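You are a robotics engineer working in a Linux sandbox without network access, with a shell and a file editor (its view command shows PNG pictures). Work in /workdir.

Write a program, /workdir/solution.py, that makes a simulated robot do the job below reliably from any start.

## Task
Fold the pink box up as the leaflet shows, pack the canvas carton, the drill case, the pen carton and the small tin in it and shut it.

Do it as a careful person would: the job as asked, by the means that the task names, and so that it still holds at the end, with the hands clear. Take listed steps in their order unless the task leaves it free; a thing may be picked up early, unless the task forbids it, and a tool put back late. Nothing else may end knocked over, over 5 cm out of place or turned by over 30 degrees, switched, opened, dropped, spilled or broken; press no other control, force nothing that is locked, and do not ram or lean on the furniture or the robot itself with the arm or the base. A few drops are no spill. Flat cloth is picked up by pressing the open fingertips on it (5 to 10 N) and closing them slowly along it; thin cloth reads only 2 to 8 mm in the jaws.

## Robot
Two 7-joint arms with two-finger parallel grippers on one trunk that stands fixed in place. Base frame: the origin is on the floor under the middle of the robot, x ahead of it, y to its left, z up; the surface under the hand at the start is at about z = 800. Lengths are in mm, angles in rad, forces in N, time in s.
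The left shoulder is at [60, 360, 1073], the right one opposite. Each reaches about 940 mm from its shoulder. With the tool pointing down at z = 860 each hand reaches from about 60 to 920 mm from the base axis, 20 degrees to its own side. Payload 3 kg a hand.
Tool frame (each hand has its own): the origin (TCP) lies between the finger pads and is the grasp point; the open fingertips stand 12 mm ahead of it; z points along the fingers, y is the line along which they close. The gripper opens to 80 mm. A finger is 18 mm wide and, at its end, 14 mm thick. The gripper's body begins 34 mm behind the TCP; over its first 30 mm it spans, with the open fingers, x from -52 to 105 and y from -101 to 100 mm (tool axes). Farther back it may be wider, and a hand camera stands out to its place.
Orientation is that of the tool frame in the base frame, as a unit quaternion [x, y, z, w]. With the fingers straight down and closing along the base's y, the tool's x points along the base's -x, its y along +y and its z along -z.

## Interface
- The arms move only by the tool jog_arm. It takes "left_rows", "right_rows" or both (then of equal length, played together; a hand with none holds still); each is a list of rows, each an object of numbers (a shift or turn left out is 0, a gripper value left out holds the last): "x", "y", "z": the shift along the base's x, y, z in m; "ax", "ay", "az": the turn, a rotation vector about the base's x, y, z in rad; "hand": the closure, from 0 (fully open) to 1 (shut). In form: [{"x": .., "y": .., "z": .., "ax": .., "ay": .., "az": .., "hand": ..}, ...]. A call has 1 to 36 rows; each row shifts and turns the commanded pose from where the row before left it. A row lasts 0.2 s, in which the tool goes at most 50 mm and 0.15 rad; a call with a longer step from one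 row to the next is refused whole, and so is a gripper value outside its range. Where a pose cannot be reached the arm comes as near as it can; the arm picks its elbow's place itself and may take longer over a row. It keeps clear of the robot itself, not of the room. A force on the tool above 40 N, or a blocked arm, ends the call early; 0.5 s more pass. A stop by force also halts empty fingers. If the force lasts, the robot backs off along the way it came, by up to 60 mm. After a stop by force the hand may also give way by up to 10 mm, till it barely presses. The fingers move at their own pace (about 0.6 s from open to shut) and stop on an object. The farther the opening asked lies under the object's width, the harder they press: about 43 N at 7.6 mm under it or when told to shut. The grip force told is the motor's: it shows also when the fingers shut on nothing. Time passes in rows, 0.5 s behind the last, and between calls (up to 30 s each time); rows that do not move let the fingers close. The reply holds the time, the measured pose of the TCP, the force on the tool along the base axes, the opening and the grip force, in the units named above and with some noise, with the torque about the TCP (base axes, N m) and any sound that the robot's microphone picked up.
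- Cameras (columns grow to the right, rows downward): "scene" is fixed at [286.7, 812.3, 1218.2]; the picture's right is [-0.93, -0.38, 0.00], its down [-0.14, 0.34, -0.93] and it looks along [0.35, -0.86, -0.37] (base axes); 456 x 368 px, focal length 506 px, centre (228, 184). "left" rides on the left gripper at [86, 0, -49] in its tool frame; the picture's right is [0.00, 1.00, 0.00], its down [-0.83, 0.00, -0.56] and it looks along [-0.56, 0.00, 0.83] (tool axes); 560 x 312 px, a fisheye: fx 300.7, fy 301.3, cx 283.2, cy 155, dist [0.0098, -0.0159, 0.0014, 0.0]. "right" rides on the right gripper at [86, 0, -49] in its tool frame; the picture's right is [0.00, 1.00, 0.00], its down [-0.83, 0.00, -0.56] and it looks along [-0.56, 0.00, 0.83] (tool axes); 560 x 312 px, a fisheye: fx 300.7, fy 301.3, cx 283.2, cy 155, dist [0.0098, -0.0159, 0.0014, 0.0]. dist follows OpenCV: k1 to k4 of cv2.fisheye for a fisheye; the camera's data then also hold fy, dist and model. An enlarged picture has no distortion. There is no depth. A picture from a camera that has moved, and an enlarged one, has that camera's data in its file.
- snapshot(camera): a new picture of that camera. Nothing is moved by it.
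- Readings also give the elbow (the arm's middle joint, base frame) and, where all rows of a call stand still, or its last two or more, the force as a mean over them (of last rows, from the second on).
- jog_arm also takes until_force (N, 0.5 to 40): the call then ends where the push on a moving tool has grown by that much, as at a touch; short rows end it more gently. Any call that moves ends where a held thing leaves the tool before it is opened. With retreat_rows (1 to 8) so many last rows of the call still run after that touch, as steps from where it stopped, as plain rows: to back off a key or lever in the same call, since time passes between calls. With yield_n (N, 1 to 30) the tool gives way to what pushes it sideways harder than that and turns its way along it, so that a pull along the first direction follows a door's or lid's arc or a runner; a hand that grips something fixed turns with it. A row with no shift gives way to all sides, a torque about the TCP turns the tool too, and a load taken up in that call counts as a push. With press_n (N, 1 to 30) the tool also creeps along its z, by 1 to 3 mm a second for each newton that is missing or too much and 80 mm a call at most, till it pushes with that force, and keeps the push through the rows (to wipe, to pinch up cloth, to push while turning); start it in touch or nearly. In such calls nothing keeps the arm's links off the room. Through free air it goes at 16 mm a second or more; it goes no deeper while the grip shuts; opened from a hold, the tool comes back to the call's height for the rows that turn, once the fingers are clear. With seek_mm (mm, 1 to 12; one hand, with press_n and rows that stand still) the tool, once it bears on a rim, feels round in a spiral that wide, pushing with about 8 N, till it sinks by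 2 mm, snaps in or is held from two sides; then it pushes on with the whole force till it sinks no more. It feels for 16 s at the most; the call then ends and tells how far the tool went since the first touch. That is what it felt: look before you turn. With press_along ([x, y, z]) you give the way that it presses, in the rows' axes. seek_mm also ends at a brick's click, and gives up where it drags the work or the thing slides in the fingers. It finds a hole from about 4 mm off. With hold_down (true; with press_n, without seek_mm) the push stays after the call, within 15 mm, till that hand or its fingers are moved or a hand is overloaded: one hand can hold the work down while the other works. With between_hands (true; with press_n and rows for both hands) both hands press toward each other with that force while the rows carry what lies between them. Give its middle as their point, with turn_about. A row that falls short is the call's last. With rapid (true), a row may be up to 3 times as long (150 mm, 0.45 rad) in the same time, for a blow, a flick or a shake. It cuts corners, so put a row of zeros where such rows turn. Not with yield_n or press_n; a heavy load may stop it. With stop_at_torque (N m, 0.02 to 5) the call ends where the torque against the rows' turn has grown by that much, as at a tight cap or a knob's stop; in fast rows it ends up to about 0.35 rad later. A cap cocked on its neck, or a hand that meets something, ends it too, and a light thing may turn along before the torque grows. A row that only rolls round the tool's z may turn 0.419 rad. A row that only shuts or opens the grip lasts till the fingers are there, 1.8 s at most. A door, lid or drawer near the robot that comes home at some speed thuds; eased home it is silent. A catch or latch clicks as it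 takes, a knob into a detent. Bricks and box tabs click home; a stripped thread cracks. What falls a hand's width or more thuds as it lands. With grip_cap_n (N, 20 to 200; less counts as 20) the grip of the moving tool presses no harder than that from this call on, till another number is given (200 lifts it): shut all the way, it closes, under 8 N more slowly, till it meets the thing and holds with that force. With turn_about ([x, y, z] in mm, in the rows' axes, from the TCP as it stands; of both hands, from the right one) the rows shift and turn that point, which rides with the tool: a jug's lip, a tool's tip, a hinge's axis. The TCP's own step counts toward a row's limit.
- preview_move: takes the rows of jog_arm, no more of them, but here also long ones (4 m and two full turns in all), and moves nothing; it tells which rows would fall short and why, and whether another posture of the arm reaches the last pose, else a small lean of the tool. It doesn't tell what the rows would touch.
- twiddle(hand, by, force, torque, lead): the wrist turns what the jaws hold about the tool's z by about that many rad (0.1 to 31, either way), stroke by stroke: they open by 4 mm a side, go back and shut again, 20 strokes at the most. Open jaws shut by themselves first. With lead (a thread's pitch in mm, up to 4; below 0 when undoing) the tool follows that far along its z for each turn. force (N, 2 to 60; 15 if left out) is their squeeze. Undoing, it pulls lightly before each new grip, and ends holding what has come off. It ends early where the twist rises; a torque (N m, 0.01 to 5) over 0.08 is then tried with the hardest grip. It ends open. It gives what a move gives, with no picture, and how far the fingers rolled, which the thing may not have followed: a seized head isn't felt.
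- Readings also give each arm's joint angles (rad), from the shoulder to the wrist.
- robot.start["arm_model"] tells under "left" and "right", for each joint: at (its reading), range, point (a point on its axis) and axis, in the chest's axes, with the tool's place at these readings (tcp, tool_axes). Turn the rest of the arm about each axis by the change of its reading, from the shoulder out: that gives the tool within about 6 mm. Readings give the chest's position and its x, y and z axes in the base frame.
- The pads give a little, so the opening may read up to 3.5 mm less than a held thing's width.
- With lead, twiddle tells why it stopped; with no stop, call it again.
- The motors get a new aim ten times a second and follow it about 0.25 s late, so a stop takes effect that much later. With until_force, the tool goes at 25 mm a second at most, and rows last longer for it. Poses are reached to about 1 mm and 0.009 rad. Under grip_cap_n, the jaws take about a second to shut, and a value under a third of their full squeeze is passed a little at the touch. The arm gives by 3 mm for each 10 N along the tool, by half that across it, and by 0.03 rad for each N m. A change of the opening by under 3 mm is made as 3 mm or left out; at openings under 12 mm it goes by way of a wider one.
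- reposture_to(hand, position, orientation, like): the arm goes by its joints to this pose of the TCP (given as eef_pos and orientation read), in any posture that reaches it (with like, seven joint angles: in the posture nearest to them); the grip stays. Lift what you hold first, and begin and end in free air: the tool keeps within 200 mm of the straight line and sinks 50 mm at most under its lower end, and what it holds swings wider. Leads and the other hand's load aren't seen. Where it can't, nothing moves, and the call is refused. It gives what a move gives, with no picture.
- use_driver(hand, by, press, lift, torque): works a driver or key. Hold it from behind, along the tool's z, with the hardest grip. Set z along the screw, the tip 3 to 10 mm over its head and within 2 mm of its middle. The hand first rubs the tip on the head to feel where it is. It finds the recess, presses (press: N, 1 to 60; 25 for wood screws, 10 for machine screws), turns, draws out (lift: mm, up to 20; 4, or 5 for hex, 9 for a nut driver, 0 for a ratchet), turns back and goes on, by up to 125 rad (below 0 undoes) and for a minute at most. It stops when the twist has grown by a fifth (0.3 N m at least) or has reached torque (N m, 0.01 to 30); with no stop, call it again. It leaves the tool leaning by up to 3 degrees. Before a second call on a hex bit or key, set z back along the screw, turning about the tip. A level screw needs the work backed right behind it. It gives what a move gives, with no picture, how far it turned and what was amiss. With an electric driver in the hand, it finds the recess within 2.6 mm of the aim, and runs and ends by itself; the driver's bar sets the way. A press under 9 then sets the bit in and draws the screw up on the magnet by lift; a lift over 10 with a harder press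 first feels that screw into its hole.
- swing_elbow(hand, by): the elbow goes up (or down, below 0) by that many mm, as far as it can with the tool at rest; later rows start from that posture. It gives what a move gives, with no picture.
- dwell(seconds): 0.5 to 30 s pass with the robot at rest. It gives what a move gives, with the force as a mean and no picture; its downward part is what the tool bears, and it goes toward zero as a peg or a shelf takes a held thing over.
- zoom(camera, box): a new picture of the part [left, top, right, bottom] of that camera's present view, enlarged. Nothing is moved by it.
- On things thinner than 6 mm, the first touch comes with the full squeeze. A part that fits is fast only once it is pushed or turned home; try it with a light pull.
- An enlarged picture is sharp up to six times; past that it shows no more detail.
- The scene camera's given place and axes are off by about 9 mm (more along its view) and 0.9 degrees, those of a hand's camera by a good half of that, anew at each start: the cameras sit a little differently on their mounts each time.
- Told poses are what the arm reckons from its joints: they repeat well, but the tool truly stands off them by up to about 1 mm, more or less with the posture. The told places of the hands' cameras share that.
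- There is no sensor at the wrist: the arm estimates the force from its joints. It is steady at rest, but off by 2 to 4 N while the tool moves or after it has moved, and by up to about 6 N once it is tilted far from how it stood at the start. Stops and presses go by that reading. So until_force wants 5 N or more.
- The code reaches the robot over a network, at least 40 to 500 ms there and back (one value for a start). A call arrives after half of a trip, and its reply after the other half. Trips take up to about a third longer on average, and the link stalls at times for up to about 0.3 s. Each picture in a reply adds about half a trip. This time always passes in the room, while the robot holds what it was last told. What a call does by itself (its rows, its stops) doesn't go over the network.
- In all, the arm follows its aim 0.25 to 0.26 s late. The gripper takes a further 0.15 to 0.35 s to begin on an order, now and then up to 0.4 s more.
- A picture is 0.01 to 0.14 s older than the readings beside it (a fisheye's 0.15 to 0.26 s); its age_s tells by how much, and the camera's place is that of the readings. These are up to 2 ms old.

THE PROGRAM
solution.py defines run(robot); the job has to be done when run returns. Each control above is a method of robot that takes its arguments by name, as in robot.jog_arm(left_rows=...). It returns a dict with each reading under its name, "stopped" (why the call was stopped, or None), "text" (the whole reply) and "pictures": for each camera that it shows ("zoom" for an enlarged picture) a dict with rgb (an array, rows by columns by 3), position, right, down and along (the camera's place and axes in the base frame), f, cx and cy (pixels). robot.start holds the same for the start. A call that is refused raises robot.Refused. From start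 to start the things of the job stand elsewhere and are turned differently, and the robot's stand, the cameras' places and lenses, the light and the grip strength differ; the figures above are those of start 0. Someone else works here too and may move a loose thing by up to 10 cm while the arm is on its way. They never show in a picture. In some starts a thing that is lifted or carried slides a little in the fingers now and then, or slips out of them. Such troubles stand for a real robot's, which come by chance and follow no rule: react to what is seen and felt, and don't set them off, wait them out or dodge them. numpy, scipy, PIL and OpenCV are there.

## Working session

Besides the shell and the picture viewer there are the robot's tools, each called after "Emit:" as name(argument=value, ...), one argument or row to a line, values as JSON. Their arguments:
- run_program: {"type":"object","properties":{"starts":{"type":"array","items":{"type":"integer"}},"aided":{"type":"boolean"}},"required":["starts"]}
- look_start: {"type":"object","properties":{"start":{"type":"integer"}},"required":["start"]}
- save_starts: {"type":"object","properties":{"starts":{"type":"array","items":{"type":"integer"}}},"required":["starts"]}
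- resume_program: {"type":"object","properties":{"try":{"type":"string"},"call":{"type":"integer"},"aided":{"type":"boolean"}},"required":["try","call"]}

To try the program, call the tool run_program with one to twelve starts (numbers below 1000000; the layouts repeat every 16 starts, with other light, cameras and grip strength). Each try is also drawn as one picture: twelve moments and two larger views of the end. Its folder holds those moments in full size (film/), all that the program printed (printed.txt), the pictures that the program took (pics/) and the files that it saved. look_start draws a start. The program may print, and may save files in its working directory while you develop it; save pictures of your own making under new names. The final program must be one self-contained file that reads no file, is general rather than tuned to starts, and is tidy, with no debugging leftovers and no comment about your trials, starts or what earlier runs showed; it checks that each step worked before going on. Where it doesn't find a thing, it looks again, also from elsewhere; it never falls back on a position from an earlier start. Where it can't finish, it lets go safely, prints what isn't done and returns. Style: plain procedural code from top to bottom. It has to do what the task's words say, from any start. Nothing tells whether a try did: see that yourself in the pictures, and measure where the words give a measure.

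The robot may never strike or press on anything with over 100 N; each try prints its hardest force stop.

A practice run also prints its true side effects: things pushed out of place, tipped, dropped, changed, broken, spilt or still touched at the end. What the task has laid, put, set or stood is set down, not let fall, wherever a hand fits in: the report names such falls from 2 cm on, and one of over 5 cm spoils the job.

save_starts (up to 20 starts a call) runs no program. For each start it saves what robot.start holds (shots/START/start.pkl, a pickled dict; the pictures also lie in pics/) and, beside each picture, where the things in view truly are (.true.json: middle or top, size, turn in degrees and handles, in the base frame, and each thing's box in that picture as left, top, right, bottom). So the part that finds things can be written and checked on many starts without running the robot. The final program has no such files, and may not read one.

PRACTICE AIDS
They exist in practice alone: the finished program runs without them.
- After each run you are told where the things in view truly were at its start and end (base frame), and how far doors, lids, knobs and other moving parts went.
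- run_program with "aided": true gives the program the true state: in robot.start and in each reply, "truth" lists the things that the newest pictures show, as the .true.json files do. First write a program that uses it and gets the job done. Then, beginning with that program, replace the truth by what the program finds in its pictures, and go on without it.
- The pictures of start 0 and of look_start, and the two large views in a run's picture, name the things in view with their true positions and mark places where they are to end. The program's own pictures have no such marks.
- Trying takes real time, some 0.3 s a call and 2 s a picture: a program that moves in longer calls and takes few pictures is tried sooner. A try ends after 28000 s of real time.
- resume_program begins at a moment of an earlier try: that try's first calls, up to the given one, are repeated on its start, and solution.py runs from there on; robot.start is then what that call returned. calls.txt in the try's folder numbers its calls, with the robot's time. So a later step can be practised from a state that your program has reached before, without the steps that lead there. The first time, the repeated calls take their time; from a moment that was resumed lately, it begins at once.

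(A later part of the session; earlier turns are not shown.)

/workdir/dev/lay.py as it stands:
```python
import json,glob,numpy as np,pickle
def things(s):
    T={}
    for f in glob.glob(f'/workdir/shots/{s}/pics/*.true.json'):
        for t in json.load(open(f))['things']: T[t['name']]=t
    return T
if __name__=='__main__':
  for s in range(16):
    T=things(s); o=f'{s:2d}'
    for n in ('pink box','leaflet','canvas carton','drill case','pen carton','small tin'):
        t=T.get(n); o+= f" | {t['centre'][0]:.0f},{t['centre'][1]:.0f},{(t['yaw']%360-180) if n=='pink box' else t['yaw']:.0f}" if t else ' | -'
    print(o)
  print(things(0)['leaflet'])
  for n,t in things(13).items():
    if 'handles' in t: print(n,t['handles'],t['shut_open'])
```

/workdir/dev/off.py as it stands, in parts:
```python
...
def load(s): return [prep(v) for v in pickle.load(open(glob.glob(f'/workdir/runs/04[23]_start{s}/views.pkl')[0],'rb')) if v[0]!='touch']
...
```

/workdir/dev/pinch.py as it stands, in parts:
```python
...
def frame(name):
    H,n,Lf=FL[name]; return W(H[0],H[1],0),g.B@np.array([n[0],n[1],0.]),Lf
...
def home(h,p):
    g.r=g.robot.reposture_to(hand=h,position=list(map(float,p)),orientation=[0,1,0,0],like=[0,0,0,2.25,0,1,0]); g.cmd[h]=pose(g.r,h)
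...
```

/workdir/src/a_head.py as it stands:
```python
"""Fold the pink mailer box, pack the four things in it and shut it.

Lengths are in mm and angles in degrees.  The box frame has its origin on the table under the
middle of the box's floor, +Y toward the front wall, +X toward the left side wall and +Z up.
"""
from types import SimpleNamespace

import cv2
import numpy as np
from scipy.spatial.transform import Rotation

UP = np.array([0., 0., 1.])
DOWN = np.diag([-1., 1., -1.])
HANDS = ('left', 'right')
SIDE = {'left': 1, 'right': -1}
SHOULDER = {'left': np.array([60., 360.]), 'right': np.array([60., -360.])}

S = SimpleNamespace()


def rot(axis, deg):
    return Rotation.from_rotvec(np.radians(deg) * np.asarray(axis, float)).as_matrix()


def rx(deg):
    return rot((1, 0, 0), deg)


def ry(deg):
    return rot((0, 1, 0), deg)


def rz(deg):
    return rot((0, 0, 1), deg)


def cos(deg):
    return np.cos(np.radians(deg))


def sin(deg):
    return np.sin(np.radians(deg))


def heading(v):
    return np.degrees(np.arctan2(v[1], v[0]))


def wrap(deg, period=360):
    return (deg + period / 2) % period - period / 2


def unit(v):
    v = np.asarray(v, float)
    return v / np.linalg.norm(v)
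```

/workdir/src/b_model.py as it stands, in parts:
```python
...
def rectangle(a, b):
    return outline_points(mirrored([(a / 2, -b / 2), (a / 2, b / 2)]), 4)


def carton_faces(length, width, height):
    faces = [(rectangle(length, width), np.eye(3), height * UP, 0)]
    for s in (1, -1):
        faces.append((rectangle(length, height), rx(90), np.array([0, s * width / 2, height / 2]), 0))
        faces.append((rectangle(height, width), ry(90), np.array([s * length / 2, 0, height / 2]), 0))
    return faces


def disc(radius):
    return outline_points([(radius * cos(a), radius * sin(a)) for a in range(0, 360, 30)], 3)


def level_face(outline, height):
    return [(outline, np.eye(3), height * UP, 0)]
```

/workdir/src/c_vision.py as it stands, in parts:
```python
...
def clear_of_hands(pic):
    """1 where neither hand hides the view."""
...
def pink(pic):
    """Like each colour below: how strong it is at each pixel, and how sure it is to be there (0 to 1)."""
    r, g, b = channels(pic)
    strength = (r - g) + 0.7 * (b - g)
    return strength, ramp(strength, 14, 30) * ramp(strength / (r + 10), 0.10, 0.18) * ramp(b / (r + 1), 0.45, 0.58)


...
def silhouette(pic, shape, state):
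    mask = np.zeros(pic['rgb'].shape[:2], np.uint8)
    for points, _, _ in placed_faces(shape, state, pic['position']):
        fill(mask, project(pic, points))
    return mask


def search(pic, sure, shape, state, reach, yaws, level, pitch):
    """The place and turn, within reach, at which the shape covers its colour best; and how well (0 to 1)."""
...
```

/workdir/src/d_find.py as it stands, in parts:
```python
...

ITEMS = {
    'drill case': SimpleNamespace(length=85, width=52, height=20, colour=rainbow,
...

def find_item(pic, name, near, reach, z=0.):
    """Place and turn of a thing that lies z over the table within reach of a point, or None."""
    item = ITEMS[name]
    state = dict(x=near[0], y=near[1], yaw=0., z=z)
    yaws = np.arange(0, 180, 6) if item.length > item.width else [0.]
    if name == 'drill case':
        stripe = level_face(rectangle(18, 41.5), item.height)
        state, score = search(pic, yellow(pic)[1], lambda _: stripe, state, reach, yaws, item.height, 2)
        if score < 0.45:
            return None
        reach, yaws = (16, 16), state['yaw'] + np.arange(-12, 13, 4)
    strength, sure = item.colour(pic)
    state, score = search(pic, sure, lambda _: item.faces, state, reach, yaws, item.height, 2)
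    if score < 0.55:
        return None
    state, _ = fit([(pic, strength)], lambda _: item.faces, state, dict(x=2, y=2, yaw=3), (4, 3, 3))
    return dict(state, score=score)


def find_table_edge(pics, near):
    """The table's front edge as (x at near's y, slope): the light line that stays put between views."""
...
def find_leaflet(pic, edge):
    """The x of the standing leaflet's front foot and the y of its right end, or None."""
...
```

```bash
cd /workdir; python - <<'E'
s=open('src/d_find.py').read()
old=s[s.index("ITEMS = {"):s.index("def find_item")]
new='''# seen: the faces that show the thing's colour; edged: those whose edges are sharp enough to measure.
# slot: where in the box it is let down; shove: how far it is then pushed toward a side wall;
# grip: how far from its middle it is held.
ITEMS = {
    'drill case': SimpleNamespace(
        length=85, width=52, height=20, colour=rainbow, seen=level_face(rectangle(74, 41.5), 20),
        edged=level_face(rectangle(74, 41.5), 20), slot=(30, 24), shove=23, grip=0),
    'small tin': SimpleNamespace(
        length=45, width=45, height=19, colour=crimson, seen=level_face(disc(15.2), 19),
        edged=level_face(disc(15.2), 19), slot=(33, -50), shove=25, grip=0),
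    'pen carton': SimpleNamespace(
        length=125, width=26, height=18, colour=blue, seen=carton_faces(125, 26, 18),
        edged=level_face(rectangle(125, 26), 18), slot=(-43, -4), shove=-23, grip=0),
    'canvas carton': SimpleNamespace(
        length=130, width=45, height=20, colour=green, seen=carton_faces(130, 45, 20),
        edged=carton_faces(130, 45, 20), slot=(-9, -6), shove=0, grip=26),
}


'''
s=s.replace(old,new).replace("state, score = search(pic, sure, lambda _: item.faces,","state, score = search(pic, sure, lambda _: item.seen,").replace("fit([(pic, strength)], lambda _: item.faces,","fit([(pic, strength)], lambda _: item.edged,")
s+='''
def find_box(pic, state, unknown, loose):
    """Fit the box to a picture, beginning with the state expected.

    unknown gives for some creases all the angles to be tried; the loose ones may be a little off.
    Returns the state and how well the box covers the pink (0 to 1).
    """
    strength, sure = pink(pic)
    votes = (2 * sure - 1) * pic['clear']
    near, score = search(pic, sure, box_faces, state, (18, 18), state['yaw'] + np.arange(-4, 5, 2), 3, 3)
    if score < 0.8 * pic['clear'][silhouette(pic, box_faces, near) > 0].mean():
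        far, far_score = search(pic, sure, box_faces, state, (150, 150), state['yaw'] + np.arange(-45, 46, 3), 3, 4)
        if far_score > score + 0.04:
            near = far
    state = fit([(pic, strength)], box_faces, near, dict(x=5, y=5, yaw=2), (6, 4))[0]
    for _ in range(2 if len(unknown) > 1 else 1):
        for name, angles in unknown.items():
            scores = [np.sum(votes * silhouette(pic, box_faces, {**state, name: a})) - abs(a - state[name])
                      for a in angles]
            state[name] = float(angles[np.argmax(scores)])
    spread = {'x': 5, 'y': 5, 'yaw': 2, **{name: 1.5 for name in loose}, **{name: 5 for name in unknown}}
    state = fit([(pic, strength)], box_faces, state, spread, (5, 4, 3))[0]
    mask = silhouette(pic, box_faces, state) * pic['clear']
    return state, np.sum(sure * mask) / (mask.sum() + 500)

'''
open('src/d_find.py','w').write(s)
E
cat > src/e_motion.py <<'E'

# ---------------------------------------------------------------- moving the hands

PARK = {'left': np.array([400., 450., 1100.]), 'right': np.array([460., -500., 1100.])}
EASY_POSTURE = [0, 0, 0, 2.25, 0, 1, 0]


def measured(hand):
    return np.array(S.reply[hand + '_eef_pos'], float), Rotation.from_quat(S.reply[hand + '_orientation']).as_matrix()


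def opening(hand):
    return S.reply[hand + '_gripper_width']


def closure(width):
    return float(np.clip(1 - width / 80, 0, 1))


def between(start, way, step, turn):
    """The poses, one a row, that lead from start through the waypoints (position, axes[, opening])."""
    poses = []
    p0, r0 = start
    for p1, r1, *width in way:
        spin = Rotation.from_matrix(r1 @ r0.T).as_rotvec()
        n = int(max(1, np.ceil(np.linalg.norm(p1 - p0) / step), np.ceil(np.linalg.norm(spin) / turn)))
        for t in np.arange(1, n + 1) / n:
            poses.append((p0 + t * (p1 - p0), Rotation.from_rotvec(t * spin).as_matrix() @ r0, *width))
        p0, r0 = p1, r1
    return poses


def rows_for(start, poses):
    rows = []
    for (p0, r0, *_), (p1, r1, *width) in zip([start] + poses, poses):
        numbers = np.r_[(p1 - p0) / 1000, Rotation.from_matrix(r1 @ r0.T).as_rotvec()]
        rows.append(dict(zip(('x', 'y', 'z', 'ax', 'ay', 'az'), map(float, numbers))))
        if width:
            rows[-1]['hand'] = closure(width[0])
    return rows


def move(ways, step=30, turn=0.12, **options):
    """Lead the hands through their waypoints, {hand: [...]}.  Returns whether a touch asked for ended it."""
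    plans = {hand: between(S.aim[hand], way, step, turn) for hand, way in ways.items()}
    count = max(map(len, plans.values()))
    plans = {hand: plan + [plan[-1][:2]] * (count - len(plan)) for hand, plan in plans.items()}
    for first in range(0, count, 36):
        part = {hand: plan[first:first + 36] for hand, plan in plans.items()}
        S.reply = S.robot.jog_arm(**{hand + '_rows': rows_for(S.aim[hand], part[hand]) for hand in part}, **options)
        S.aim.update({hand: part[hand][-1][:2] for hand in part})
        S.clicks += S.reply['text'].count('click')
        why = S.reply['stopped']
        if why is None:
            continue
        aims, S.aim = S.aim, {hand: measured(hand) for hand in HANDS}
        if 'as was asked' in why:
            return True
        if 'left the tool' not in why or S.load:
            raise RuntimeError(why)
        # A springy panel has slid off a finger, which does no harm: go on from that row.
        row = re.search(r'row (\d+)', S.reply['text'])
        done = first + (int(row.group(1)) - 1 if row else 0)
        rest = {hand: plans[hand][done:] if hand in plans else [aims[hand]] for hand in HANDS}
        return move(rest, step * 1.01, turn * 1.01 if turn < 0.148 else turn, **options)
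    return False


def shift(hand, by, **options):
    position, axes = S.aim[hand]
    return move({hand: [(position + np.asarray(by, float), axes)]}, **options)


def set_jaws(hand, width, **options):
    move({hand: [(*S.aim[hand], width)]}, **options)


def hand_yaw(axes):
    """The hand's turn about the vertical, counted through the range that the wrist has."""
    return wrap(heading(-axes[:, 0]) - 45) + 45


def travel(hand, position, axes, *width, step=45):
    """Go through free air to a pose, and see that the hand has got there."""
    for _ in range(3):
        here, turned = S.aim[hand]
        way = [(position, axes, *width)]
        if abs(hand_yaw(axes) - hand_yaw(turned)) > 120:
            way.insert(0, ((here + position) / 2, rz((hand_yaw(axes) + hand_yaw(turned)) / 2) @ DOWN, *width))
        move({hand: way + [(position, axes)]}, step=step, turn=0.148)
        here, turned = measured(hand)
        if np.linalg.norm(here - position) < 4 and Rotation.from_matrix(turned @ axes.T).magnitude() < 0.04:
            return True
        S.aim[hand] = here, turned
    return False


def approach(hand, position, axes, *width, step=45):
    if not travel(hand, position, axes, *width, step=step):
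        raise RuntimeError(f'the {hand} hand does not reach its place')


def park(hand):
    """Take a free hand out of the way, and bring its arm back into an easy posture."""
    here, axes = S.aim[hand]
    if here[2] < S.table + 200:
        move({hand: [(np.r_[here[:2], S.table + 200], axes)]}, step=45)
    travel(hand, PARK[hand], DOWN, 80)
    if posture_is_off(hand):
        S.reply = S.robot.reposture_to(hand=hand, position=list(PARK[hand]), orientation=[0, 1, 0, 0],
                                       like=EASY_POSTURE)
        S.aim[hand] = measured(hand)


def posture_is_off(hand):
    joints = S.reply[hand + '_joint angles']
    return max(abs(joints[0]), abs(joints[2]), abs(joints[4])) > 1.0


def back_off(hand):
    """Let go of whatever card the hand has, and draw it out the way it points."""
    S.aim[hand] = here, axes = measured(hand)
    set_jaws(hand, max(opening(hand), 36))
    move({hand: [(here - 40 * axes[:, 2], axes), (here - 40 * axes[:, 2] + 70 * UP, axes)]}, step=20)


def attempt(what, hands, action, is_done, tries=3):
    """Do a step till the check finds it done."""
    for _ in range(tries):
        try:
            action()
        except RuntimeError as trouble:
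            print(f'{what}: {trouble}')
            for hand in hands:
                back_off(hand)
        if is_done():
            return
    raise RuntimeError(f'could not {what}')


# ---------------------------------------------------------------- looking

def box_axes():
    return rz(S.box['yaw'])


def world(point):
    """A point of the box frame in the base frame."""
    return np.array([S.box['x'], S.box['y'], S.table]) + box_axes() @ np.asarray(point, float)


def in_box(point):
    return box_axes().T @ (point - world((0, 0, 0)))


def take_picture(hand):
    pic = dict(S.robot.snapshot(camera=hand)['pictures'][hand], hand=hand)
    pic['clear'] = clear_of_hands(pic)
    return pic


def look_at(hand, target, yaw=0, distance=400, tilt=15):
    """A picture from that far off; with a tilt of 34 degrees the camera looks straight down."""
    axes = rz(yaw) @ ry(tilt) @ DOWN
    travel(hand, target - axes @ (distance * np.array([-0.56, 0, 0.83]) + [86, 0, -49]), axes, 80)
    return take_picture(hand)


def see_box(unknown=None, hand='right', at=(0, -60, 0), distance=400):
    """Look at the box and bring its place and its creases' angles up to date."""
    unknown = unknown or {}
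    loose = [name for name in PANELS if name != 'floor' and S.box[name] > 10]
    for yaw, farther in ((0, 0), (-25 * SIDE[hand], 40), (0, 110)):
        pic = look_at(hand, world(at), yaw, distance + farther)
        state, cover = find_box(pic, S.box, unknown, loose)
        if cover > 0.7:
            S.box = state
            return pic
    raise RuntimeError('the box is not to be seen')


def crease_within(name, low, high, **view):
    see_box({name: np.arange(0, 131, 4)}, **view)
    return low <= S.box[name] <= high

E
sed -i 's/^from types import SimpleNamespace/import re\nfrom types import SimpleNamespace/' src/a_head.py
cat > src/f_fold.py <<'E'

# ---------------------------------------------------------------- first look round

def find_blank():
    """Search the table for the flat blank."""
    flat = {name: 0. for name in PANELS if name != 'floor'}
    for x, y in ((420, -380), (520, -250), (520, -520), (380, -100)):
        travel('right', np.array([x, y, 1130.]), DOWN, 80)
        pic = take_picture('right')
        state, score = search(pic, pink(pic)[1], box_faces, dict(flat, x=x + 250., y=float(y)), (260, 300),
                              np.arange(-180, 180, 4), 3, 5)
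        if score > 0.6:
            S.box = fit([(pic, pink(pic)[0])], box_faces, state, dict(x=20, y=20, yaw=5), (10, 6, 4))[0]
            return pic
    raise RuntimeError('the pink box is not to be seen')


def mount_spread(hand):
    return {(hand, i): 8 if i < 3 else 0.7 for i in range(6)}


def feel_table():
    """The table's height, from a touch on the blank's floor."""
    spot = world((30, 0, 15.3))
    approach('right', spot + 30 * UP, DOWN, 0)
    if shift('right', -50 * UP, step=5, until_force=7):
        S.table = measured('right')[0][2] - 15.5
    shift('right', 60 * UP)


def calibrate_right():
    """The blank, seen from several sides, shows how the camera sits on the hand."""
    for _ in range(3):
        S.mount['right'] = np.zeros(6)
        find_blank()
        feel_table()
        pics = [find_blank()]
        pics += [look_at('right', world((0, -70, 0)), yaw, distance, tilt)
                 for yaw, distance, tilt in ((70, 400, 10), (0, 300, 5), (-70, 400, 10))]
        S.box, share = fit([(pic, pink(pic)[0]) for pic in pics], box_faces, S.box,
                           {'x': 30, 'y': 30, 'yaw': 10, **mount_spread('right')}, (16, 10, 6, 4, 3, 3))
        if share > 0.85:
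            return pics[0]
    raise RuntimeError("the right hand's pictures do not agree")


def survey():
    """Calibrate, find the table's edge, the leaflet and the four things, and choose where to work."""
    park('left')
    overview = calibrate_right()
    for x, y in ((450, -50), (420, 20), (480, -120)):
        travel('right', np.array([x, y, 1130.]), DOWN, 80)
        pic = take_picture('right')
        score, edge, slope = find_table_edge([overview, pic], (S.box['x'], S.box['y']))
        S.leaflet = find_leaflet(pic, edge)
        if score > 0.14 and S.leaflet:
            break
    else:
        raise RuntimeError("the table's edge or the leaflet is not to be seen")
    S.edge = edge + slope * (-270 - S.box['y'])
    found = {name: find_item(pic, name, (S.edge + 110, 80), (130, 330)) for name in ITEMS}
    S.items = {name: state for name, state in found.items() if state}
    nearest = min([item_corners(name, state)[:, 1].min() for name, state in S.items.items()] + [S.leaflet[1] + 20])
    S.lane = min(-270, nearest - 165)
    S.free_y = min(nearest, S.leaflet[1])


def item_corners(name, state):
    item = ITEMS[name]
    corners = np.array([(a * item.length / 2, b * item.width / 2, 0) for a in (1, -1) for b in (1, -1)])
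    return (corners @ rz(state['yaw']).T)[:, :2] + [state['x'], state['y']]


# ---------------------------------------------------------------- laying the blank at the table's edge

def drag_blank(spot, by, twist):
    """Press the open fingertips on the blank at a spot, and drag it by a shift and a twist."""
    yaw = wrap(S.box['yaw'] + twist / 2, 180) - twist / 2
    start, axes = world((*spot, 15.3)), rz(yaw) @ DOWN
    approach('right', start + 40 * UP, axes, 80)
    move({'right': [(start + 3 * UP, axes)]})
    move({'right': [(start - 10 * UP, axes)]}, step=6)
    if abs(measured('right')[0][2] - start[2]) < 2:
        move({'right': [(start - 10 * UP + np.r_[by, 0], rz(twist) @ axes)]}, step=15, turn=0.08)
    shift('right', 40 * UP, step=15)


def lay_blank():
    """Turn the blank, well away from the other things, till its front part hangs over the table's edge."""
    middle, pivot = (0, -75), (-85, -113.5)
    goal = np.array([S.edge + 3, S.lane])
    turning_place = np.array([S.edge + 85, min(S.free_y - 385, S.lane - 85)])
    for _ in range(24):
        see_box()
        twist = wrap(90 - S.box['yaw'])
        miss = goal - world((0, 0, 0))[:2]
        if np.linalg.norm(miss) < 6 and abs(twist) < 2.5:
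            return
        spot, now = pivot, world((*pivot, 0))[:2]
        by = (turning_place if abs(twist) > 35 else goal + (rz(90) @ (*pivot, 0))[:2]) - now
        if abs(twist) > 35 and (by[1] < -35 or abs(by[0]) > 40):
            spot, twist = middle, 0
            by[0] = np.clip(by[0], -max(40, -by[1] / 2), max(40, -by[1] / 2))
        by *= 1.1 * min(1, 90 / np.linalg.norm(by))
        try:
            drag_blank(spot, by, np.clip(1.2 * twist, -25, 25))
        except RuntimeError as trouble:
            print(f'drag the blank: {trouble}')
            back_off('right')
    raise RuntimeError("could not lay the blank at the table's edge")


def calibrate_left():
    for _ in range(3):
        see_box()
        park('right')
        S.mount['left'] = np.zeros(6)
        pics = [look_at('left', world((130, -30, 0)), yaw, distance, tilt)
                for yaw, distance, tilt in ((-50, 360, 0), (0, 330, 10))]
        share = fit([(pic, pink(pic)[0]) for pic in pics], box_faces, S.box, mount_spread('left'),
                    (16, 10, 6, 4, 3, 3))[1]
        park('left')
        if share > 0.8:
            return
    raise RuntimeError("the left hand's pictures do not agree")


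# ---------------------------------------------------------------- folding a panel that hangs over the edge

def clamp_and_fold(name, crease, length, top):
    """Take the panel by its free edge, swing it well past upright so that the crease sets, and let go."""
    hinge, outward = world((*crease, 1.5)), box_axes() @ (*PANELS[name][2], 0)
    side = np.sign(np.cross(UP, outward) @ (1, -0.3, 0))

    def on_panel(angle, radius):
        along, across = outward * cos(angle) + UP * sin(angle), UP * cos(angle) - outward * sin(angle)
        return hinge + radius * along, np.c_[np.cross(side * across, -along), side * across, -along]

    radius = length - 0.7
    begin = S.box[name]
    if begin < 14:
        # The jaws come slanting, as the hand's body has no room for more, and wedge the edge between them.
        begin, wedge = 30, 11
        axes = on_panel(begin, 0)[1]
        bite = hinge + length * outward - 1.5 * UP + side * axes[:, 1] * wedge / 2 + 0.7 * axes[:, 2]
        approach('right', bite + 40 * outward + 90 * UP, axes, 50)
        move({'right': [(bite + 35 * outward + 10 * UP, axes), (bite, axes)]}, step=35)
        set_jaws('right', wedge + 2)
    else:
        begin = max(begin, 30)
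        position, axes = on_panel(begin, radius + 40)
        approach('right', position + 60 * UP, axes, 50)
        move({'right': [(position, axes)]})
    move({'right': [on_panel(begin, radius)]}, step=10)
    set_jaws('right', 0)
    if opening('right') < 1:
        raise RuntimeError('the jaws have missed the card')
    move({'right': [on_panel(a, radius) for a in np.linspace(begin, top, 14)[1:]]}, turn=0.148)
    move({'right': [on_panel(a, radius) for a in np.linspace(top, 75, 8)[1:]]}, turn=0.148)
    set_jaws('right', 30)
    position, axes = S.aim['right']
    move({'right': [(position - 40 * axes[:, 2], axes), (position + 90 * UP, on_panel(90, radius)[1])]})
    S.box[name] = 65.


def fold_panel(name, crease, length, top):
    attempt(f'fold the {name}', ['right'], lambda: clamp_and_fold(name, crease, length, top),
            lambda: crease_within(name, 50, 100, at=(0, min(crease[1] + 110, -40), 0)))


def fold_side_walls():
    see_box()
    for side in ('right', 'left'):
        fold_panel(side + ' wall', (SIDE[side] * 91.5, 68), 53.25, 130)


# ---------------------------------------------------------------- ears

def leaning(side, lean):
    """Hand axes for a side wall: the jaws across it, the hand leaning outward, the camera toward the front."""
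    return box_axes() @ ry(SIDE[side] * lean) @ rz(-90) @ DOWN


def wall_pose(side, y, angle, radius=46, spin=0):
    position = world((SIDE[side] * (91.5 + radius * cos(angle)), y, 1.5 + radius * sin(angle)))
    return position, leaning(side, 90 - angle) @ rz(spin)


def hold_wall(side, y, radius=46, spin=0):
    """The hand of that side takes hold of its side wall."""
    position, axes = wall_pose(side, y, np.clip(S.box[side + ' wall'], 66, 90), radius, spin)
    approach(side, position - 45 * axes[:, 2] + 50 * UP, axes, 50)
    move({side: [(position - 45 * axes[:, 2], axes), (position, axes)]}, step=25)
    set_jaws(side, 0)
    if not 1 < opening(side) < 5:
        raise RuntimeError(f'the {side} hand has missed its wall')
    S.holding.add(side)


def release_wall(hand):
    if hand in S.holding:
        S.holding.discard(hand)
        set_jaws(hand, 40)
        position, axes = S.aim[hand]
        move({hand: [(position - 40 * axes[:, 2], axes), (position - 40 * axes[:, 2] + 50 * UP, axes)]})


def push_ear(side, end):
    """While the other hand holds the box, swing the ear right round with shut fingers, so that its crease sets."""
    other = 'left' if side == 'right' else 'right'
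    s, e = SIDE[side], 1 if end == 'front' else -1
    if other not in S.holding:
        hold_wall(other, -10 * e if other == 'left' else 0)
    release_wall(side)
    stretch = np.linalg.norm(world((s * 138, e * 125, 0))[:2] - SHOULDER[side])
    axes = ry(-np.clip((stretch - 760) / 3, 0, 20)) @ leaning(side, 10)

    def beside(angle, gap=14, z=42):
        x, y = 106 - 42 * sin(angle) + gap * cos(angle), 83.3 + 42 * cos(angle) + gap * sin(angle)
        return world((s * x, e * y, z)), axes

    approach(side, *beside(0, 32, 122), 0)
    move({side: [beside(0, 32)]})
    move({side: [beside(a) for a in np.linspace(0, 178, 13)]})
    move({side: [beside(a) for a in np.linspace(178, 60, 5)] + [beside(60, z=130)]})
    S.box.update({f'{side} {end} ear': 90., side + ' wall': 56., other + ' wall': 69.})


def ear_is_in(side, end):
    name = f'{side} {end} ear'
    see_box({name: np.arange(0, 121, 6), side + ' wall': np.arange(40, 91, 5)}, side,
            (SIDE[side] * 150, 50 if end == 'front' else -70, 0), 320)
    return S.box[name] > 72


def fold_ears():
    for side, end in (('right', 'front'), ('left', 'front'), ('left', 'back'), ('right', 'back')):
        attempt(f'fold the {side} {end} ear', [side], lambda: push_ear(side, end), lambda: ear_is_in(side, end))


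# ---------------------------------------------------------------- the front wall and the inner wall

def two_fingers(tip, toward, width, pitch, face=None):
    """A pose with one fingertip at a box point and the other finger that way from it.

    pitch points the fingers toward the back; with face (a normal) the fingertip lies against that plane.
    """
    y = unit(toward)
    z = rx(-pitch) @ -UP
    z = unit(z - y * (z @ y))
    x = np.cross(y, z)
    tip = np.array(tip, float)
    if face is not None:
        tip += face * (8.6 * abs(x @ face) + 6.45 * abs(y @ face))
    return world(tip + y * (width / 2 + 6.45) - z * 12.3), box_axes() @ np.c_[x, y, z], width


def on_inner_wall(x, front, curl, radius):
    """A point on the outside of the inner wall, and the normal there, as it is curled over the front wall."""
    def ray(angle):
        return np.array([0, cos(angle), sin(angle)])

    top = min(0.85 * curl, 90)
    point = np.array([x, 86.5, 1.5]) + 53.2 * ray(front) + 6.6 * ray(front + top) + (radius - 6.6) * ray(front + curl)
    return point + 1.5 * ray(front + curl - 90), ray(front + curl - 90)


def curl_over(front, curl, radius, low, pitch):
    """One finger curls the inner wall while the other keeps the left wall upright."""
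    point, normal = on_inner_wall(34, front, curl, radius)
    toward = np.array([59, -20, min(0, low - (point + 8 * normal)[2])])
    return two_fingers(point, toward, min(80, np.linalg.norm(toward) - 6.45), pitch, normal)


def roll_front():
    """Raise the front wall, roll the inner wall over the ears, and press its tabs home."""
    if 'right' not in S.holding:
        hold_wall('right', -45, 40, 180)
    release_wall('left')
    move({'right': [wall_pose('right', -45, a, 40, 180) for a in (72, 81, 90)]})
    shift('right', -7 * UP, step=4)

    slant = (58, -20, -52)
    approach('left', *two_fingers((70, 200, 150), slant, 80, 20))
    move({'left': [two_fingers(tip, slant, 80, 25) for tip in ((57, 222, 20), (57, 215, -25), (57, 196, -25))]}, step=35)
    move({'left': [two_fingers((57, 86.5 + r * cos(a), 1.5 + r * sin(a)), slant, 80, 25)
                   for a, r in ((5, 101), (20, 98), (35, 95), (50, 92), (65, 90))]}, step=15)
    point, normal = on_inner_wall(57, 88, 5, 36)
    move({'left': [two_fingers(point, slant, 80, 10, normal)]}, step=15)
    for front, curl, radius, low, pitch in ((90, 15, 36, 37, 10), (90, 45, 40, 33, 5), (90, 70, 44, 33, 0),
                                            (88, 82, 40, 33, 0), (88, 92, 38, 33, 0), (89, 110, 38, 33, 0),
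                                            (89, 130, 38, 33, -5), (89, 150, 38, 33, -8)):
        move({'left': [curl_over(front, curl, radius, low, pitch)]}, step=10)

    # Swing the free finger round to the front, and pinch the two walls together with the inner finger low.
    way = []
    for i, angle in enumerate((-20, 0, 25, 50, 70, 90)):
        point, normal = on_inner_wall(34 + 3 * i, 89, 155, 38)
        way.append(two_fingers(point, (cos(angle), sin(angle), 0), 80, 0, normal))
    move({'left': way}, turn=0.148)
    for y, z, width in ((47.5, 18, 45), (55.5, 14, 24), (72, 15, 3.5)):
        move({'left': [two_fingers((49, y, z), (0, cos(9), sin(9)), width, 0)]})
    set_jaws('left', 0)
    move({'left': [two_fingers((49, 72, 15), (0, 1, 0), 9.6, 0)[:2]]}, turn=0.08)

    # With the jaws a little open, the palm presses on the wall's top.
    set_jaws('left', 16)
    for z in (11, 6, 2, -1):
        move({'left': [two_fingers((49, 68.8, z), (0, 1, 0), 16, 0)]}, step=4)
    set_jaws('left', 40)
    shift('left', 90 * UP)
    S.box.update({name: 90. for name in ('front wall', 'wall top', 'inner wall', 'left wall', 'right wall')})


def front_is_locked():
    see_box({'left wall': np.arange(50, 96, 4), 'front wall': np.arange(0, 96, 5)}, 'left', (130, 30, 0), 340)
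    return S.box['front wall'] > 83 and S.box['left wall'] > 80


def fold_front():
    attempt('roll the front wall', ['left'], roll_front, front_is_locked, tries=1)
    S.box.update({name: 90. for name in PANELS if name.endswith(('ear', 'wall', 'top')) and name != 'back wall'})
    park('left')


# ---------------------------------------------------------------- the lid's wings and flap

def slide_tray(x, y, yaw):
    """Move the tray over the table by its right wall."""
    if 'right' not in S.holding:
        hold_wall('right', -30, 40, 180)
    position, axes = measured('right')
    position, axes = in_box(position), box_axes().T @ axes
    begin = np.array([S.box['x'], S.box['y'], S.box['yaw']])
    way = []
    for t in np.linspace(0, 1, 13):
        S.box.update(zip(('x', 'y', 'yaw'), begin + t * (np.array([x, y, yaw]) - begin)))
        way.append((world(position), box_axes() @ axes))
    move({'right': way}, step=25, turn=0.1)
    release_wall('right')


def place_tray(inset, yaw, at, slack=8):
    def is_there():
        see_box(at=at)
        return np.hypot(S.box['x'] - S.edge - inset, S.box['y'] - S.lane) < slack and abs(S.box['yaw'] - yaw) < 4

    attempt('move the tray', ['right'], lambda: slide_tray(S.edge + inset, S.lane, yaw), is_there)


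def flatten_wing(side):
    """One finger holds the lid down while the other lays the wing flat on it, so that the wing then stays upright."""
    hinge, outward = world((SIDE[side] * 86.7, -237, 0)), box_axes() @ (SIDE[side], 0, 0)
    anchor, press = -56, 8

    def pad_at(x, z, lift, roll=None, width=None):
        if roll is None:
            roll, width = heading((x - anchor, z - 3)), np.hypot(x - anchor, z - 3) - 12.9
        across, along = outward * cos(roll) + UP * sin(roll), outward * sin(roll) - UP * cos(roll)
        y = across * np.sign(np.cross(outward, -UP) @ (-1, -0.5, 0))
        position = hinge + outward * x + UP * (z + lift) - across * width / 2 - along * 12.3
        return position, np.c_[np.cross(y, along), y, along], width

    approach('right', *pad_at(35, 18, 70))
    move({'right': [pad_at(35, 18, 3)]})
    move({'right': [pad_at(35, 18, -press)]}, step=5)
    arc = ((28, 18), (20, 21), (12, 23.5), (4, 25), (-3, 25), (-9, 24), (-15, 21.6))
    move({'right': [pad_at(x, z, -press) for x, z in arc]}, step=2.5, turn=0.04)
    width = pad_at(*arc[-1], 0)[2]
    move({'right': [pad_at(x, z, -deep, roll, width)[:2]
                    for x, z, deep, roll in ((-19, 18, press, 14), (-22, 13, press, 5), (-24.5, 6, press + 4, 0))]},
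         step=4, turn=0.06)
    move({'right': [pad_at(x, z, 0, 0, width)[:2] for x, z in ((-23, 14), (-14, 30), (0, 42), (8, 60))]}, step=8)
    shift('right', 50 * UP)
    S.box[side + ' wing'] = 94.


def fold_wings():
    place_tray(195, -90, (0, -130, 0))
    for side in HANDS:
        fold_panel(side + ' wing', (SIDE[side] * 86.7, -260), 44, 124)


def fold_flap():
    place_tray(97, -25, (0, -130, 0))
    fold_panel('flap', (0, -303), 44, 124)


def set_wings():
    place_tray(105, 0, (0, -130, 0))
    for side in HANDS:
        attempt(f'set the {side} wing upright', ['right'], lambda: flatten_wing(side),
                lambda: crease_within(side + ' wing', 84, 110, at=(0, -150, 0)))

E
cat > src/z_run.py <<'E'

# ---------------------------------------------------------------- the job

STEPS = (
    ('look round', survey),
    ("lay the blank at the table's edge", lay_blank),
    ("calibrate the left hand's camera", calibrate_left),
    ('fold the side walls', fold_side_walls),
    ('fold the ears', fold_ears),
    ('roll the front wall', fold_front),
    ("fold the lid's wings", fold_wings),
    ("fold the lid's flap", fold_flap),
    ('set the wings upright', set_wings),
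)


def let_go():
    for hand in HANDS:
        try:
            back_off(hand)
            park(hand)
        except (RuntimeError, S.robot.Refused) as trouble:
            print(f'The {hand} hand could not be taken clear: {trouble}')


def run(robot):
    S.robot, S.reply = robot, robot.start
    S.aim = {hand: measured(hand) for hand in HANDS}
    S.mount = {hand: np.zeros(6) for hand in HANDS}
    S.table, S.holding, S.load, S.clicks = 800., set(), None, 0
    for i, (_, step) in enumerate(STEPS):
        try:
            step()
        except (RuntimeError, robot.Refused) as trouble:
            print(f'Stopped: {trouble}.  Not done: ' + '; '.join(what for what, _ in STEPS[i:]) + '.')
            let_go()
            return
    print('The box is folded, packed and shut.')
E
cat > dev/tail.py <<'E'


# ======================= DEV TAIL =======================
import pickle as _pk, traceback as _tb, glob as _gl, sys as _sys
np.set_printoptions(precision=1, suppress=True, linewidth=200)
_D = SimpleNamespace(n=0, T={}, pics=[], last={})
def _log(*a):
    with open('log.txt', 'a') as f: print(*a, file=f)
_TN = {'left side': 'left wall', 'right side': 'right wall', 'left lid wing': 'left wing', 'right lid wing': 'right wing', 'lid flap': 'flap'}
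def _ab(n): return {'front wall': 'FW', 'back wall': 'BW', 'left wing': 'lwg', 'right wing': 'rwg', 'flap': 'flap', 'lid': 'lid'}.get(n, ''.join(w[0] for w in n.split()))
def _wrapcall(robot, name):
    f = getattr(robot, name)
    def g(**k):
        r = f(**k); _D.n += 1
        if r.get('truth') and r.get('pictures'):
            _D.last = {_TN.get(t['name'].replace('pink box ', ''), t['name'].replace('pink box ', '')): t for t in r['truth']}; _D.T.update(_D.last)
        if name in ('jog_arm', 'reposture_to'):
            fr = _sys._getframe(1); who = []
            while fr and len(who) < 2:
                if fr.f_code.co_name not in ('move', 'shift', 'set_jaws', 'g', '<lambda>', 'attempt'): who.append(fr.f_code.co_name)
                fr = fr.f_back
            extra = [l[:150] for l in r['text'].split('\n') if not l.startswith(('time_s', 'left_', 'right_', 'chest', 'left joints', 'right joints')) and l.strip()]
            s = ''
            for h in HANDS:
                if h + '_rows' in k or k.get('hand') == h:
                    p = np.array(r[h + '_eef_pos']); s += f" {h[0]} {in_box(p) if hasattr(S, 'box') else p} F {np.array(r[h + '_wrist_force'])} w {r[h + '_gripper_width']} J {np.array(r[h + '_joint angles'])}"
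            _log('!' if extra else '#', _D.n, '<'.join(who), s, *extra)
        return r
    return g
class _R: pass
_take = take_picture
def take_picture(hand):
    pic = _take(hand); _D.pics.append(dict(n=_D.n, pic=pic, truth=_D.last, mount={h: S.mount[h].copy() for h in HANDS}, box=dict(getattr(S, 'box', {})), table=S.table)); return pic
_find_box = find_box
def find_box(pic, state, unknown, loose):
    st, cover = _find_box(pic, state, unknown, loose); _D.pics[-1].update(args=(dict(state), unknown, loose), result=dict(st))
    s = f"@ {_D.n} {pic['hand'][0]} box {st['x']:.1f},{st['y']:.1f},{st['yaw']:.1f} cov {cover:.2f}"
    t = _D.last.get('pink box')
    if t: s += f" err {st['x'] - t['centre'][0]:.1f},{st['y'] - t['centre'][1]:.1f},{wrap(st['yaw'] - t['yaw'] - 180):.1f}"
    for n in PANELS:
        if n != 'floor' and (n in unknown or (n in _D.last and abs(_D.last[n]['now'] - st[n]) > 3)):
            s += f" {_ab(n)}={st[n]:.0f}" + (f"({_D.last[n]['now']:.0f})" if n in _D.last else '')
    _log(s); return st, cover
_find_item = find_item
def find_item(pic, name, near, reach, z=0.):
    r = _find_item(pic, name, near, reach, z); t = _D.last.get(name)
    _log('i', _D.n, pic['hand'][0], name, '-' if r is None else f"{r['x']:.0f},{r['y']:.0f},{r['yaw']:.0f} s {r['score']:.2f}",
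         '' if not t else f"truth {t['centre']}" if r is None else f"err {r['x'] - t['centre'][0]:.1f},{r['y'] - t['centre'][1]:.1f},{wrap(r['yaw'] - t['yaw'], 180):.0f} z {t['centre'][2]} tilt {t['tilt']}")
    return r
def print(*a, **k):
    if 'file' in k: return __builtins__['print'](*a, **k) if isinstance(__builtins__, dict) else __builtins__.print(*a, **k)
    _log('P', *a); _sys.stdout.write(' '.join(map(str, a)) + '\n')
def _stage(i, what, step):
    def f():
        if i == _FIRST and _STATE:
            d = _pk.load(open(_gl.glob(f'/workdir/runs/{_STATE}*/state{i}.pkl')[0], 'rb')); _D.n = d.pop('n'); vars(S).update(d)
        _pk.dump({'n': _D.n, **{k: v for k, v in vars(S).items() if k not in ('robot',)}}, open(f'state{i}.pkl', 'wb'))
        _log('==', i, what, 'call', _D.n); step()
        if i == 0: _log('S', 'table', round(S.table, 1), 'edge', round(S.edge), 'leaflet', np.array(S.leaflet), 'lane', round(S.lane), S.mount['right'])
    return what, f
STEPS = [_stage(i, *s) for i, s in enumerate(STEPS)][_FIRST:_LAST + 1]
_run = run
def run(robot):
    r = _R(); r.start, r.Refused = robot.start, robot.Refused
    for n in ('jog_arm', 'snapshot', 'reposture_to', 'dwell', 'zoom', 'preview_move', 'swing_elbow'): setattr(r, n, _wrapcall(robot, n))
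    try: _run(r)
    except Exception: _log(_tb.format_exc())
    _pk.dump({'n': _D.n, **{k: v for k, v in vars(S).items() if k not in ('robot',)}}, open(f'state{_LAST + 1}.pkl', 'wb'))
    _log('== end call', _D.n)
    for p in _D.pics: p['pic']['clear'] = p['pic']['clear'].astype(np.uint8)
    _pk.dump(_D.pics, open('pics.pkl', 'wb'))
E
cat > dev/build.py <<'E'
"""build.py final | dev [first last state_run]"""
import sys,glob,re
s=''.join(open(f).read() for f in sorted(glob.glob('/workdir/src/*.py')))
s=re.sub(r'\n{4,}','\n\n\n',s)
if sys.argv[1]=='dev':
    a=sys.argv[2:]+['0','99',''][len(sys.argv)-2:]
    s+=f"\n_FIRST, _LAST, _STATE = {a[0]}, {a[1]}, '{a[2]}'\n"+open('/workdir/dev/tail.py').read()
open('/workdir/solution.py','w').write(s); compile(s,'s','exec')
E
cat > dev/lg.sh <<'E'
#!/bin/bash
# lg.sh [glob] [grep pattern to drop]: print log of run(s)
for d in $(ls -d /workdir/runs/${1:-$(ls /workdir/runs | tail -1)}*); do echo "--- $d"; grep -vE "${2:-^#}" $d/log.txt | sed -E 's/ J \[[^]]*\]//g' | cut -c1-${W:-220}; done
E
chmod +x dev/lg.sh; python dev/build.py dev
```

```text
(no output)
```

Emit:
run_program(
  starts=[13],
  aided=true,
)

```text
start 13: the program ran to its end; ended at 352 s after 195 calls; force stops 0; side effects: none; picture: runs/044_start13/film.png
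truly, at the start (base frame, mm): pink box middle [660.0, -290.0, 801.0], turned -174.0 degrees; canvas carton middle [636.0, 262.0, 810.0], turned 89.0 degrees; pink box inside top [660.0, -291.0, 803.0], turned -174.0 degrees; drill case middle [639.0, -19.0, 810.0], turned -80.0 degrees; pen carton middle [564.0, 200.0, 809.0], turned 103.0 degrees; small tin middle [653.0, 150.0, 809.0], turned 172.0 degrees; pink box right side middle [542.0, -302.0, 801.0], turned to 0.0 degrees (shut 90.0, open 0.0); pink box front wall middle [648.0, -177.0, 801.0], turned to -0.0 degrees (shut 90.0, open 0.0); pink box back wall middle [672.0, -402.0, 801.0], turned to -0.0 degrees (shut 90.0, open 0.0); pink box right front ear middle [531.0, -190.0, 801.0], turned to -0.0 degrees (shut 90.0, open 0.0); pink box right back ear middle [554.0, -414.0, 801.0], turned to 0.0 degrees (shut 90.0, open 0.0); pink box wall top middle [645.0, -147.0, 801.0], turned to -0.0 degrees (shut 90.0, open 0.0); pink box left side middle [777.0, -277.0, 801.0], turned to 0.0 degrees (shut 90.0, open 0.0); pink box inner wall middle [642.0, -118.0, 801.0], turned to -0.0 degrees (shut 90.0, open 0.0); pink box left front ear middle [765.0, -165.0, 801.0], turned to -0.0 degrees (shut 90.0, open 0.0); pink box left back ear middle [789.0, -389.0, 801.0], turned to 0.0 degrees (shut 90.0, open 0.0)
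truly, at the end (base frame, mm): pink box middle [691.0, -259.0, 802.0], turned 88.0 degrees; canvas carton middle [636.0, 262.0, 810.0], turned 89.0 degrees; pink box inside top [689.0, -259.0, 803.0], turned 88.0 degrees; drill case middle [639.0, -19.0, 810.0], turned -80.0 degrees; pen carton middle [564.0, 200.0, 809.0], turned 103.0 degrees; small tin middle [653.0, 150.0, 809.0], turned 172.0 degrees; pink box left lid wing middle [462.0, -358.0, 801.0], turned to 0.5 degrees (shut 90.0, open 0.0); pink box left back ear middle [604.0, -332.0, 838.0], turned to 88.2 degrees (shut 90.0, open 0.0); pink box left side middle [687.0, -361.0, 826.0], turned to 65.5 degrees (shut 90.0, open 0.0); pink box lid middle [470.0, -251.0, 801.0], turned to -0.7 degrees (shut 90.0, open 0.0); pink box lid flap middle [367.0, -247.0, 800.0], turned to 0.1 degrees (shut 90.0, open 0.0); pink box back wall middle [578.0, -255.0, 802.0], turned to 0.2 degrees (shut 90.0, open 0.0); pink box left front ear middle [773.0, -338.0, 838.0], turned to 86.5 degrees (shut 90.0, open 0.0)
truly, parts that move: pink box right side turns from 90 (shut) to 0 (open) degrees: 0 at the start, 0 to 128.3 on the way, 37.6 at the end; pink box front wall turns from 90 (shut) to 0 (open) degrees: -0 at the start, -0.3 to 90.5 on the way, 47.7 at the end; pink box back wall turns from 90 (shut) to 0 (open) degrees: -0 at the start, -2.1 to 0.6 on the way, 0.2 at the end; pink box right front ear turns from 90 (shut) to 0 (open) degrees: -0 at the start, -0 to 169.8 on the way, 90.3 at the end; pink box right back ear turns from 90 (shut) to 0 (open) degrees: 0 at the start, 0 to 172 on the way, 89.2 at the end; pink box wall top turns from 90 (shut) to 0 (open) degrees: -0 at the start, -0 to 98.8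 on the way, 50.7 at the end; pink box left side turns from 90 (shut) to 0 (open) degrees: 0 at the start, 0 to 129.1 on the way, 65.5 at the end; pink box inner wall turns from 90 (shut) to 0 (open) degrees: -0 at the start, -0 to 86.5 on the way, 45.1 at the end
move the tray: the right hand has missed its wall
move the tray: the right hand has missed its wall
Stopped: could not move the tray.  Not done: fold the lid's wings; fold the lid's flap; set the wings upright.
```

```bash
cd /workdir; dev/lg.sh; grep -E "roll_front|curl" runs/044*/log.txt | sed -E 's/ J \[[^]]*\]//g' | cut -c1-120
```

```text
--- /workdir/runs/044_start13
== 0 look round call 0
! 5 feel_table<calibrate_right  r [30.8 -0.1 15.3] F [-0.5  2.3  1.2] w 0.0 stopped in row 8 (right hand): the force on the tool changed by as much as was asked; the commanded pose now lies on the row's line, as far alon
i 16 r drill case 639,-19,100 s 0.87 err 0.4,0.1,0 z 810.0 tilt 0
i 16 r small tin 653,151,0 s 0.79 err 0.5,1.2,8 z 809.0 tilt 0
i 16 r pen carton 564,200,103 s 0.90 err -0.2,0.4,0 z 809.0 tilt 0
i 16 r canvas carton 638,264,89 s 0.82 err 1.7,2.4,-0 z 810.0 tilt 0
S table 799.8 edge 528 leaflet [758.1 -78. ] lane -270 [-2.   1.5 -1.8 -0.3  0.5  0.4]
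== 1 lay the blank at the table's edge call 16
@ 18 r box 660.4,-289.6,6.0 cov 0.99 err 0.4,0.4,-0.0
@ 25 r box 686.2,-329.6,6.3 cov 0.99 err 0.2,0.4,0.3
@ 32 r box 643.1,-321.6,24.9 cov 0.99 err 0.1,0.4,-0.1
@ 39 r box 588.8,-322.5,47.6 cov 0.99 err -0.2,0.5,-0.4
@ 46 r box 537.9,-344.3,70.0 cov 0.99 err -0.1,-0.3,-0.0
@ 53 r box 529.8,-288.5,89.0 cov 0.99 err -0.2,0.5,0.0
@ 60 r box 531.5,-271.0,90.5 cov 0.99 err -0.5,0.0,-0.5
== 2 calibrate the left hand's camera call 60
@ 62 r box 532.1,-270.9,90.5 cov 0.99 err 0.1,0.1,-0.5
== 3 fold the side walls call 68
@ 70 r box 532.3,-270.4,90.5 cov 0.99 err 0.3,0.6,-0.5
@ 81 r box 531.8,-267.2,90.6 cov 0.98 err -0.2,0.8,-0.4 rw=66(65)
@ 92 r box 534.7,-266.1,91.5 cov 0.98 err 0.7,-0.1,0.5 lw=66(66)
== 4 fold the ears call 92
@ 101 r box 536.1,-266.7,91.9 cov 0.97 err 1.1,-0.7,-0.1 rw=56(55) rfe=90(88)
@ 112 l box 536.2,-262.9,91.6 cov 0.96 err 0.2,1.1,-0.4 lw=57(56) lfe=90(89) rw=69(66)
@ 118 l box 532.3,-265.3,92.8 cov 0.98 err -0.7,-0.3,-0.2 lw=53(53) lbe=89(89) rw=69(66)
@ 129 r box 532.2,-263.9,92.6 cov 0.97 err 0.2,1.1,-0.4 rw=54(54) rbe=91(89)
== 5 roll the front wall call 129
! 148 roll_front<fold_front  l [67.9 39.6 50.7] F [0.9 5.7 8. ] w 56.4 left hand out of reach, approached as far as the arm can: row 2 (row 2: the arm would meet the other arm; short by 2.0 mm and 0.07 rad)
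! 149 roll_front<fold_front  l [ 57.2 100.5  45.9] F [3.1 0.8 3.5] w 80.0 left hand out of reach, approached as far as the arm can: row 15 (row 15: the arm would meet the other arm; short by 2.0 mm and 0.052 rad)
! 150 roll_front<fold_front  l [57.  99.  44.9] F [ 6.6 -0.8  3.4] w 46.0 left hand out of reach, approached as far as the arm can: row 1 (row 1: the arm would meet the other arm; short by 17.0 mm and 0.087 rad)
! 151 roll_front<fold_front  l [56.1 97.4 47. ] F [10.1 -4.5  4.3] w 25.3 left hand out of reach, approached as far as the arm can: row 1 (row 1: the arm would meet the other arm; short by 6.0 mm and 0.0 rad) the left wr
! 161 roll_front<fold_front  l [ 57.5 113.2  85.5] F [ 0.7 -0.6 -1.1] w 39.6 left hand out of reach, approached as far as the arm can: row 3 (row 3: the arm would meet the other arm; short by 30.0 mm and 0.0 rad)
! 162 travel<look_at  l [ 57.8 113.1  86.7] F [0.1 0.2 0. ] w 79.6 left hand out of reach, approached as far as the arm can: row 1 (row 1: the arm would meet the other arm; short by 13.0 mm and 0.122 rad)
! 163 travel<look_at  l [ 57.8 113.1  86.7] F [0.2 0.1 0. ] w 79.6 left hand out of reach, approached as far as the arm can: row 1 (row 1: the arm would meet the other arm; short by 17.0 mm and 0.14 rad)
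! 164 travel<look_at  l [ 57.8 113.1  86.7] F [0.1 0.1 0. ] w 79.6 left hand out of reach, approached as far as the arm can: row 1 (row 1: the arm would meet the other arm; short by 17.0 mm and 0.14 rad)
@ 165 l box 504.5,-221.4,92.8 cov 0.90 err -27.5,41.6,-0.2 FW=94(51) wt=90(54) iw=90(48) lw=102(70)
! 166 park<fold_front  l [14.4 87.3 86.7] F [0.1 0.1 0. ] w 79.6 left hand out of reach, approached as far as the arm can: row 1 (row 1: the arm would meet the other arm; short by 38.0 mm and 0.0 rad)
== 6 fold the lid's wings call 169
@ 175 r box 721.4,-244.3,-93.4 cov 0.95 err 24.4,-15.3,-3.4 iw=90(48) lw=89(68) rw=90(66)
P move the tray: the right hand has missed its wall
@ 182 r box 717.0,-261.6,-92.3 cov 0.95 err 27.0,-0.6,-0.3 iw=90(45) lw=89(66) rw=90(38)
P move the tray: the right hand has missed its wall
@ 189 r box 695.9,-274.2,-95.9 cov 0.97 err 4.9,-15.2,-3.9 iw=90(45) lw=88(66) rw=89(38)
P Stopped: could not move the tray.  Not done: fold the lid's wings; fold the lid's flap; set the wings upright.
== end call 195
# 131 hold_wall<roll_front  r [-105.8  -43.5   38. ] F [-1.2  1.1 -0.9] w 50.0
# 132 hold_wall<roll_front  r [-106.8  -43.6   38.5] F [ 0.1 -0.6 -0.7] w 2.8
# 133 release_wall<roll_front  l [109.9  10.3  42.7] F [0.5 1.4 0.9] w 39.8
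# 134 release_wall<roll_front  l [125.7  10.7 128.5] F [1.  2.8 0.9] w 39.8
# 135 roll_front<fold_front  r [-90.4 -43.6  41.5] F [0.6 1.9 1.5] w 2.8
# 136 roll_front<fold_front  r [-89.7 -44.6  40.9] F [-5.2  2.8 20.6] w 2.8
# 138 roll_front<fold_front  l [ 98.8 189.5 -47.6] F [-2.2  1.9  2.8] w 79.8
# 139 roll_front<fold_front  l [ 98.9 117.2  60.6] F [-3.   1.8  2. ] w 79.9
# 140 roll_front<fold_front  l [99.5 87.3 70.2] F [-2.1  4.1  1.2] w 79.8
# 141 roll_front<fold_front  l [76.4 78.6 72.2] F [-3.3  7.8  2.9] w 76.8
# 142 roll_front<fold_front  l [75.5 55.6 69.2] F [-6.2  5.   2.5] w 77.0
# 143 roll_front<fold_front  l [74.2 34.9 63.9] F [-3.2  5.6  4. ] w 69.6
# 144 roll_front<fold_front  l [74.1 35.9 60.5] F [-0.4  3.9  3.8] w 64.8
# 145 roll_front<fold_front  l [72.8 36.8 55.5] F [0.4 4.6 5.4] w 64.1
# 146 roll_front<fold_front  l [71.3 36.3 52.3] F [-1.9  6.8  5.3] w 59.2
# 147 roll_front<fold_front  l [69.2 37.9 50.4] F [1.8 3.1 6.6] w 56.9
! 148 roll_front<fold_front  l [67.9 39.6 50.7] F [0.9 5.7 8. ] w 56.4 left hand out of reach, approached as far as the 
! 149 roll_front<fold_front  l [ 57.2 100.5  45.9] F [3.1 0.8 3.5] w 80.0 left hand out of reach, approached as far as t
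! 150 roll_front<fold_front  l [57.  99.  44.9] F [ 6.6 -0.8  3.4] w 46.0 left hand out of reach, approached as far as t
! 151 roll_front<fold_front  l [56.1 97.4 47. ] F [10.1 -4.5  4.3] w 25.3 left hand out of reach, approached as far as t
# 152 roll_front<fold_front  l [ 56.3 101.   47.3] F [18.1 -4.   3.2] w 19.8
# 153 roll_front<fold_front  l [ 56.3 101.2  47.3] F [17.1 -3.1  4.4] w 19.7
# 154 roll_front<fold_front  l [ 56.  105.1  47.1] F [18.9 -6.7  7.2] w 18.0
# 155 roll_front<fold_front  l [58.7 97.9 48.2] F [4.6 2.2 3.8] w 16.3
# 156 roll_front<fold_front  l [ 56.3 105.1  45.5] F [19.8 -7.2 10.8] w 18.7
# 157 roll_front<fold_front  l [ 56.2 105.8  43.7] F [14.7 -1.8 17.1] w 18.5
# 158 roll_front<fold_front  l [ 55.7 106.7  41.6] F [12.9 -0.8 20.6] w 18.5
# 159 roll_front<fold_front  l [ 55.8 107.3  39.5] F [11.8 -1.7 23.5] w 18.4
# 160 roll_front<fold_front  l [ 56.2 100.6  44.7] F [1.8 1.6 1.8] w 39.8
! 161 roll_front<fold_front  l [ 57.5 113.2  85.5] F [ 0.7 -0.6 -1.1] w 39.6 left hand out of reach, approached as far a
```

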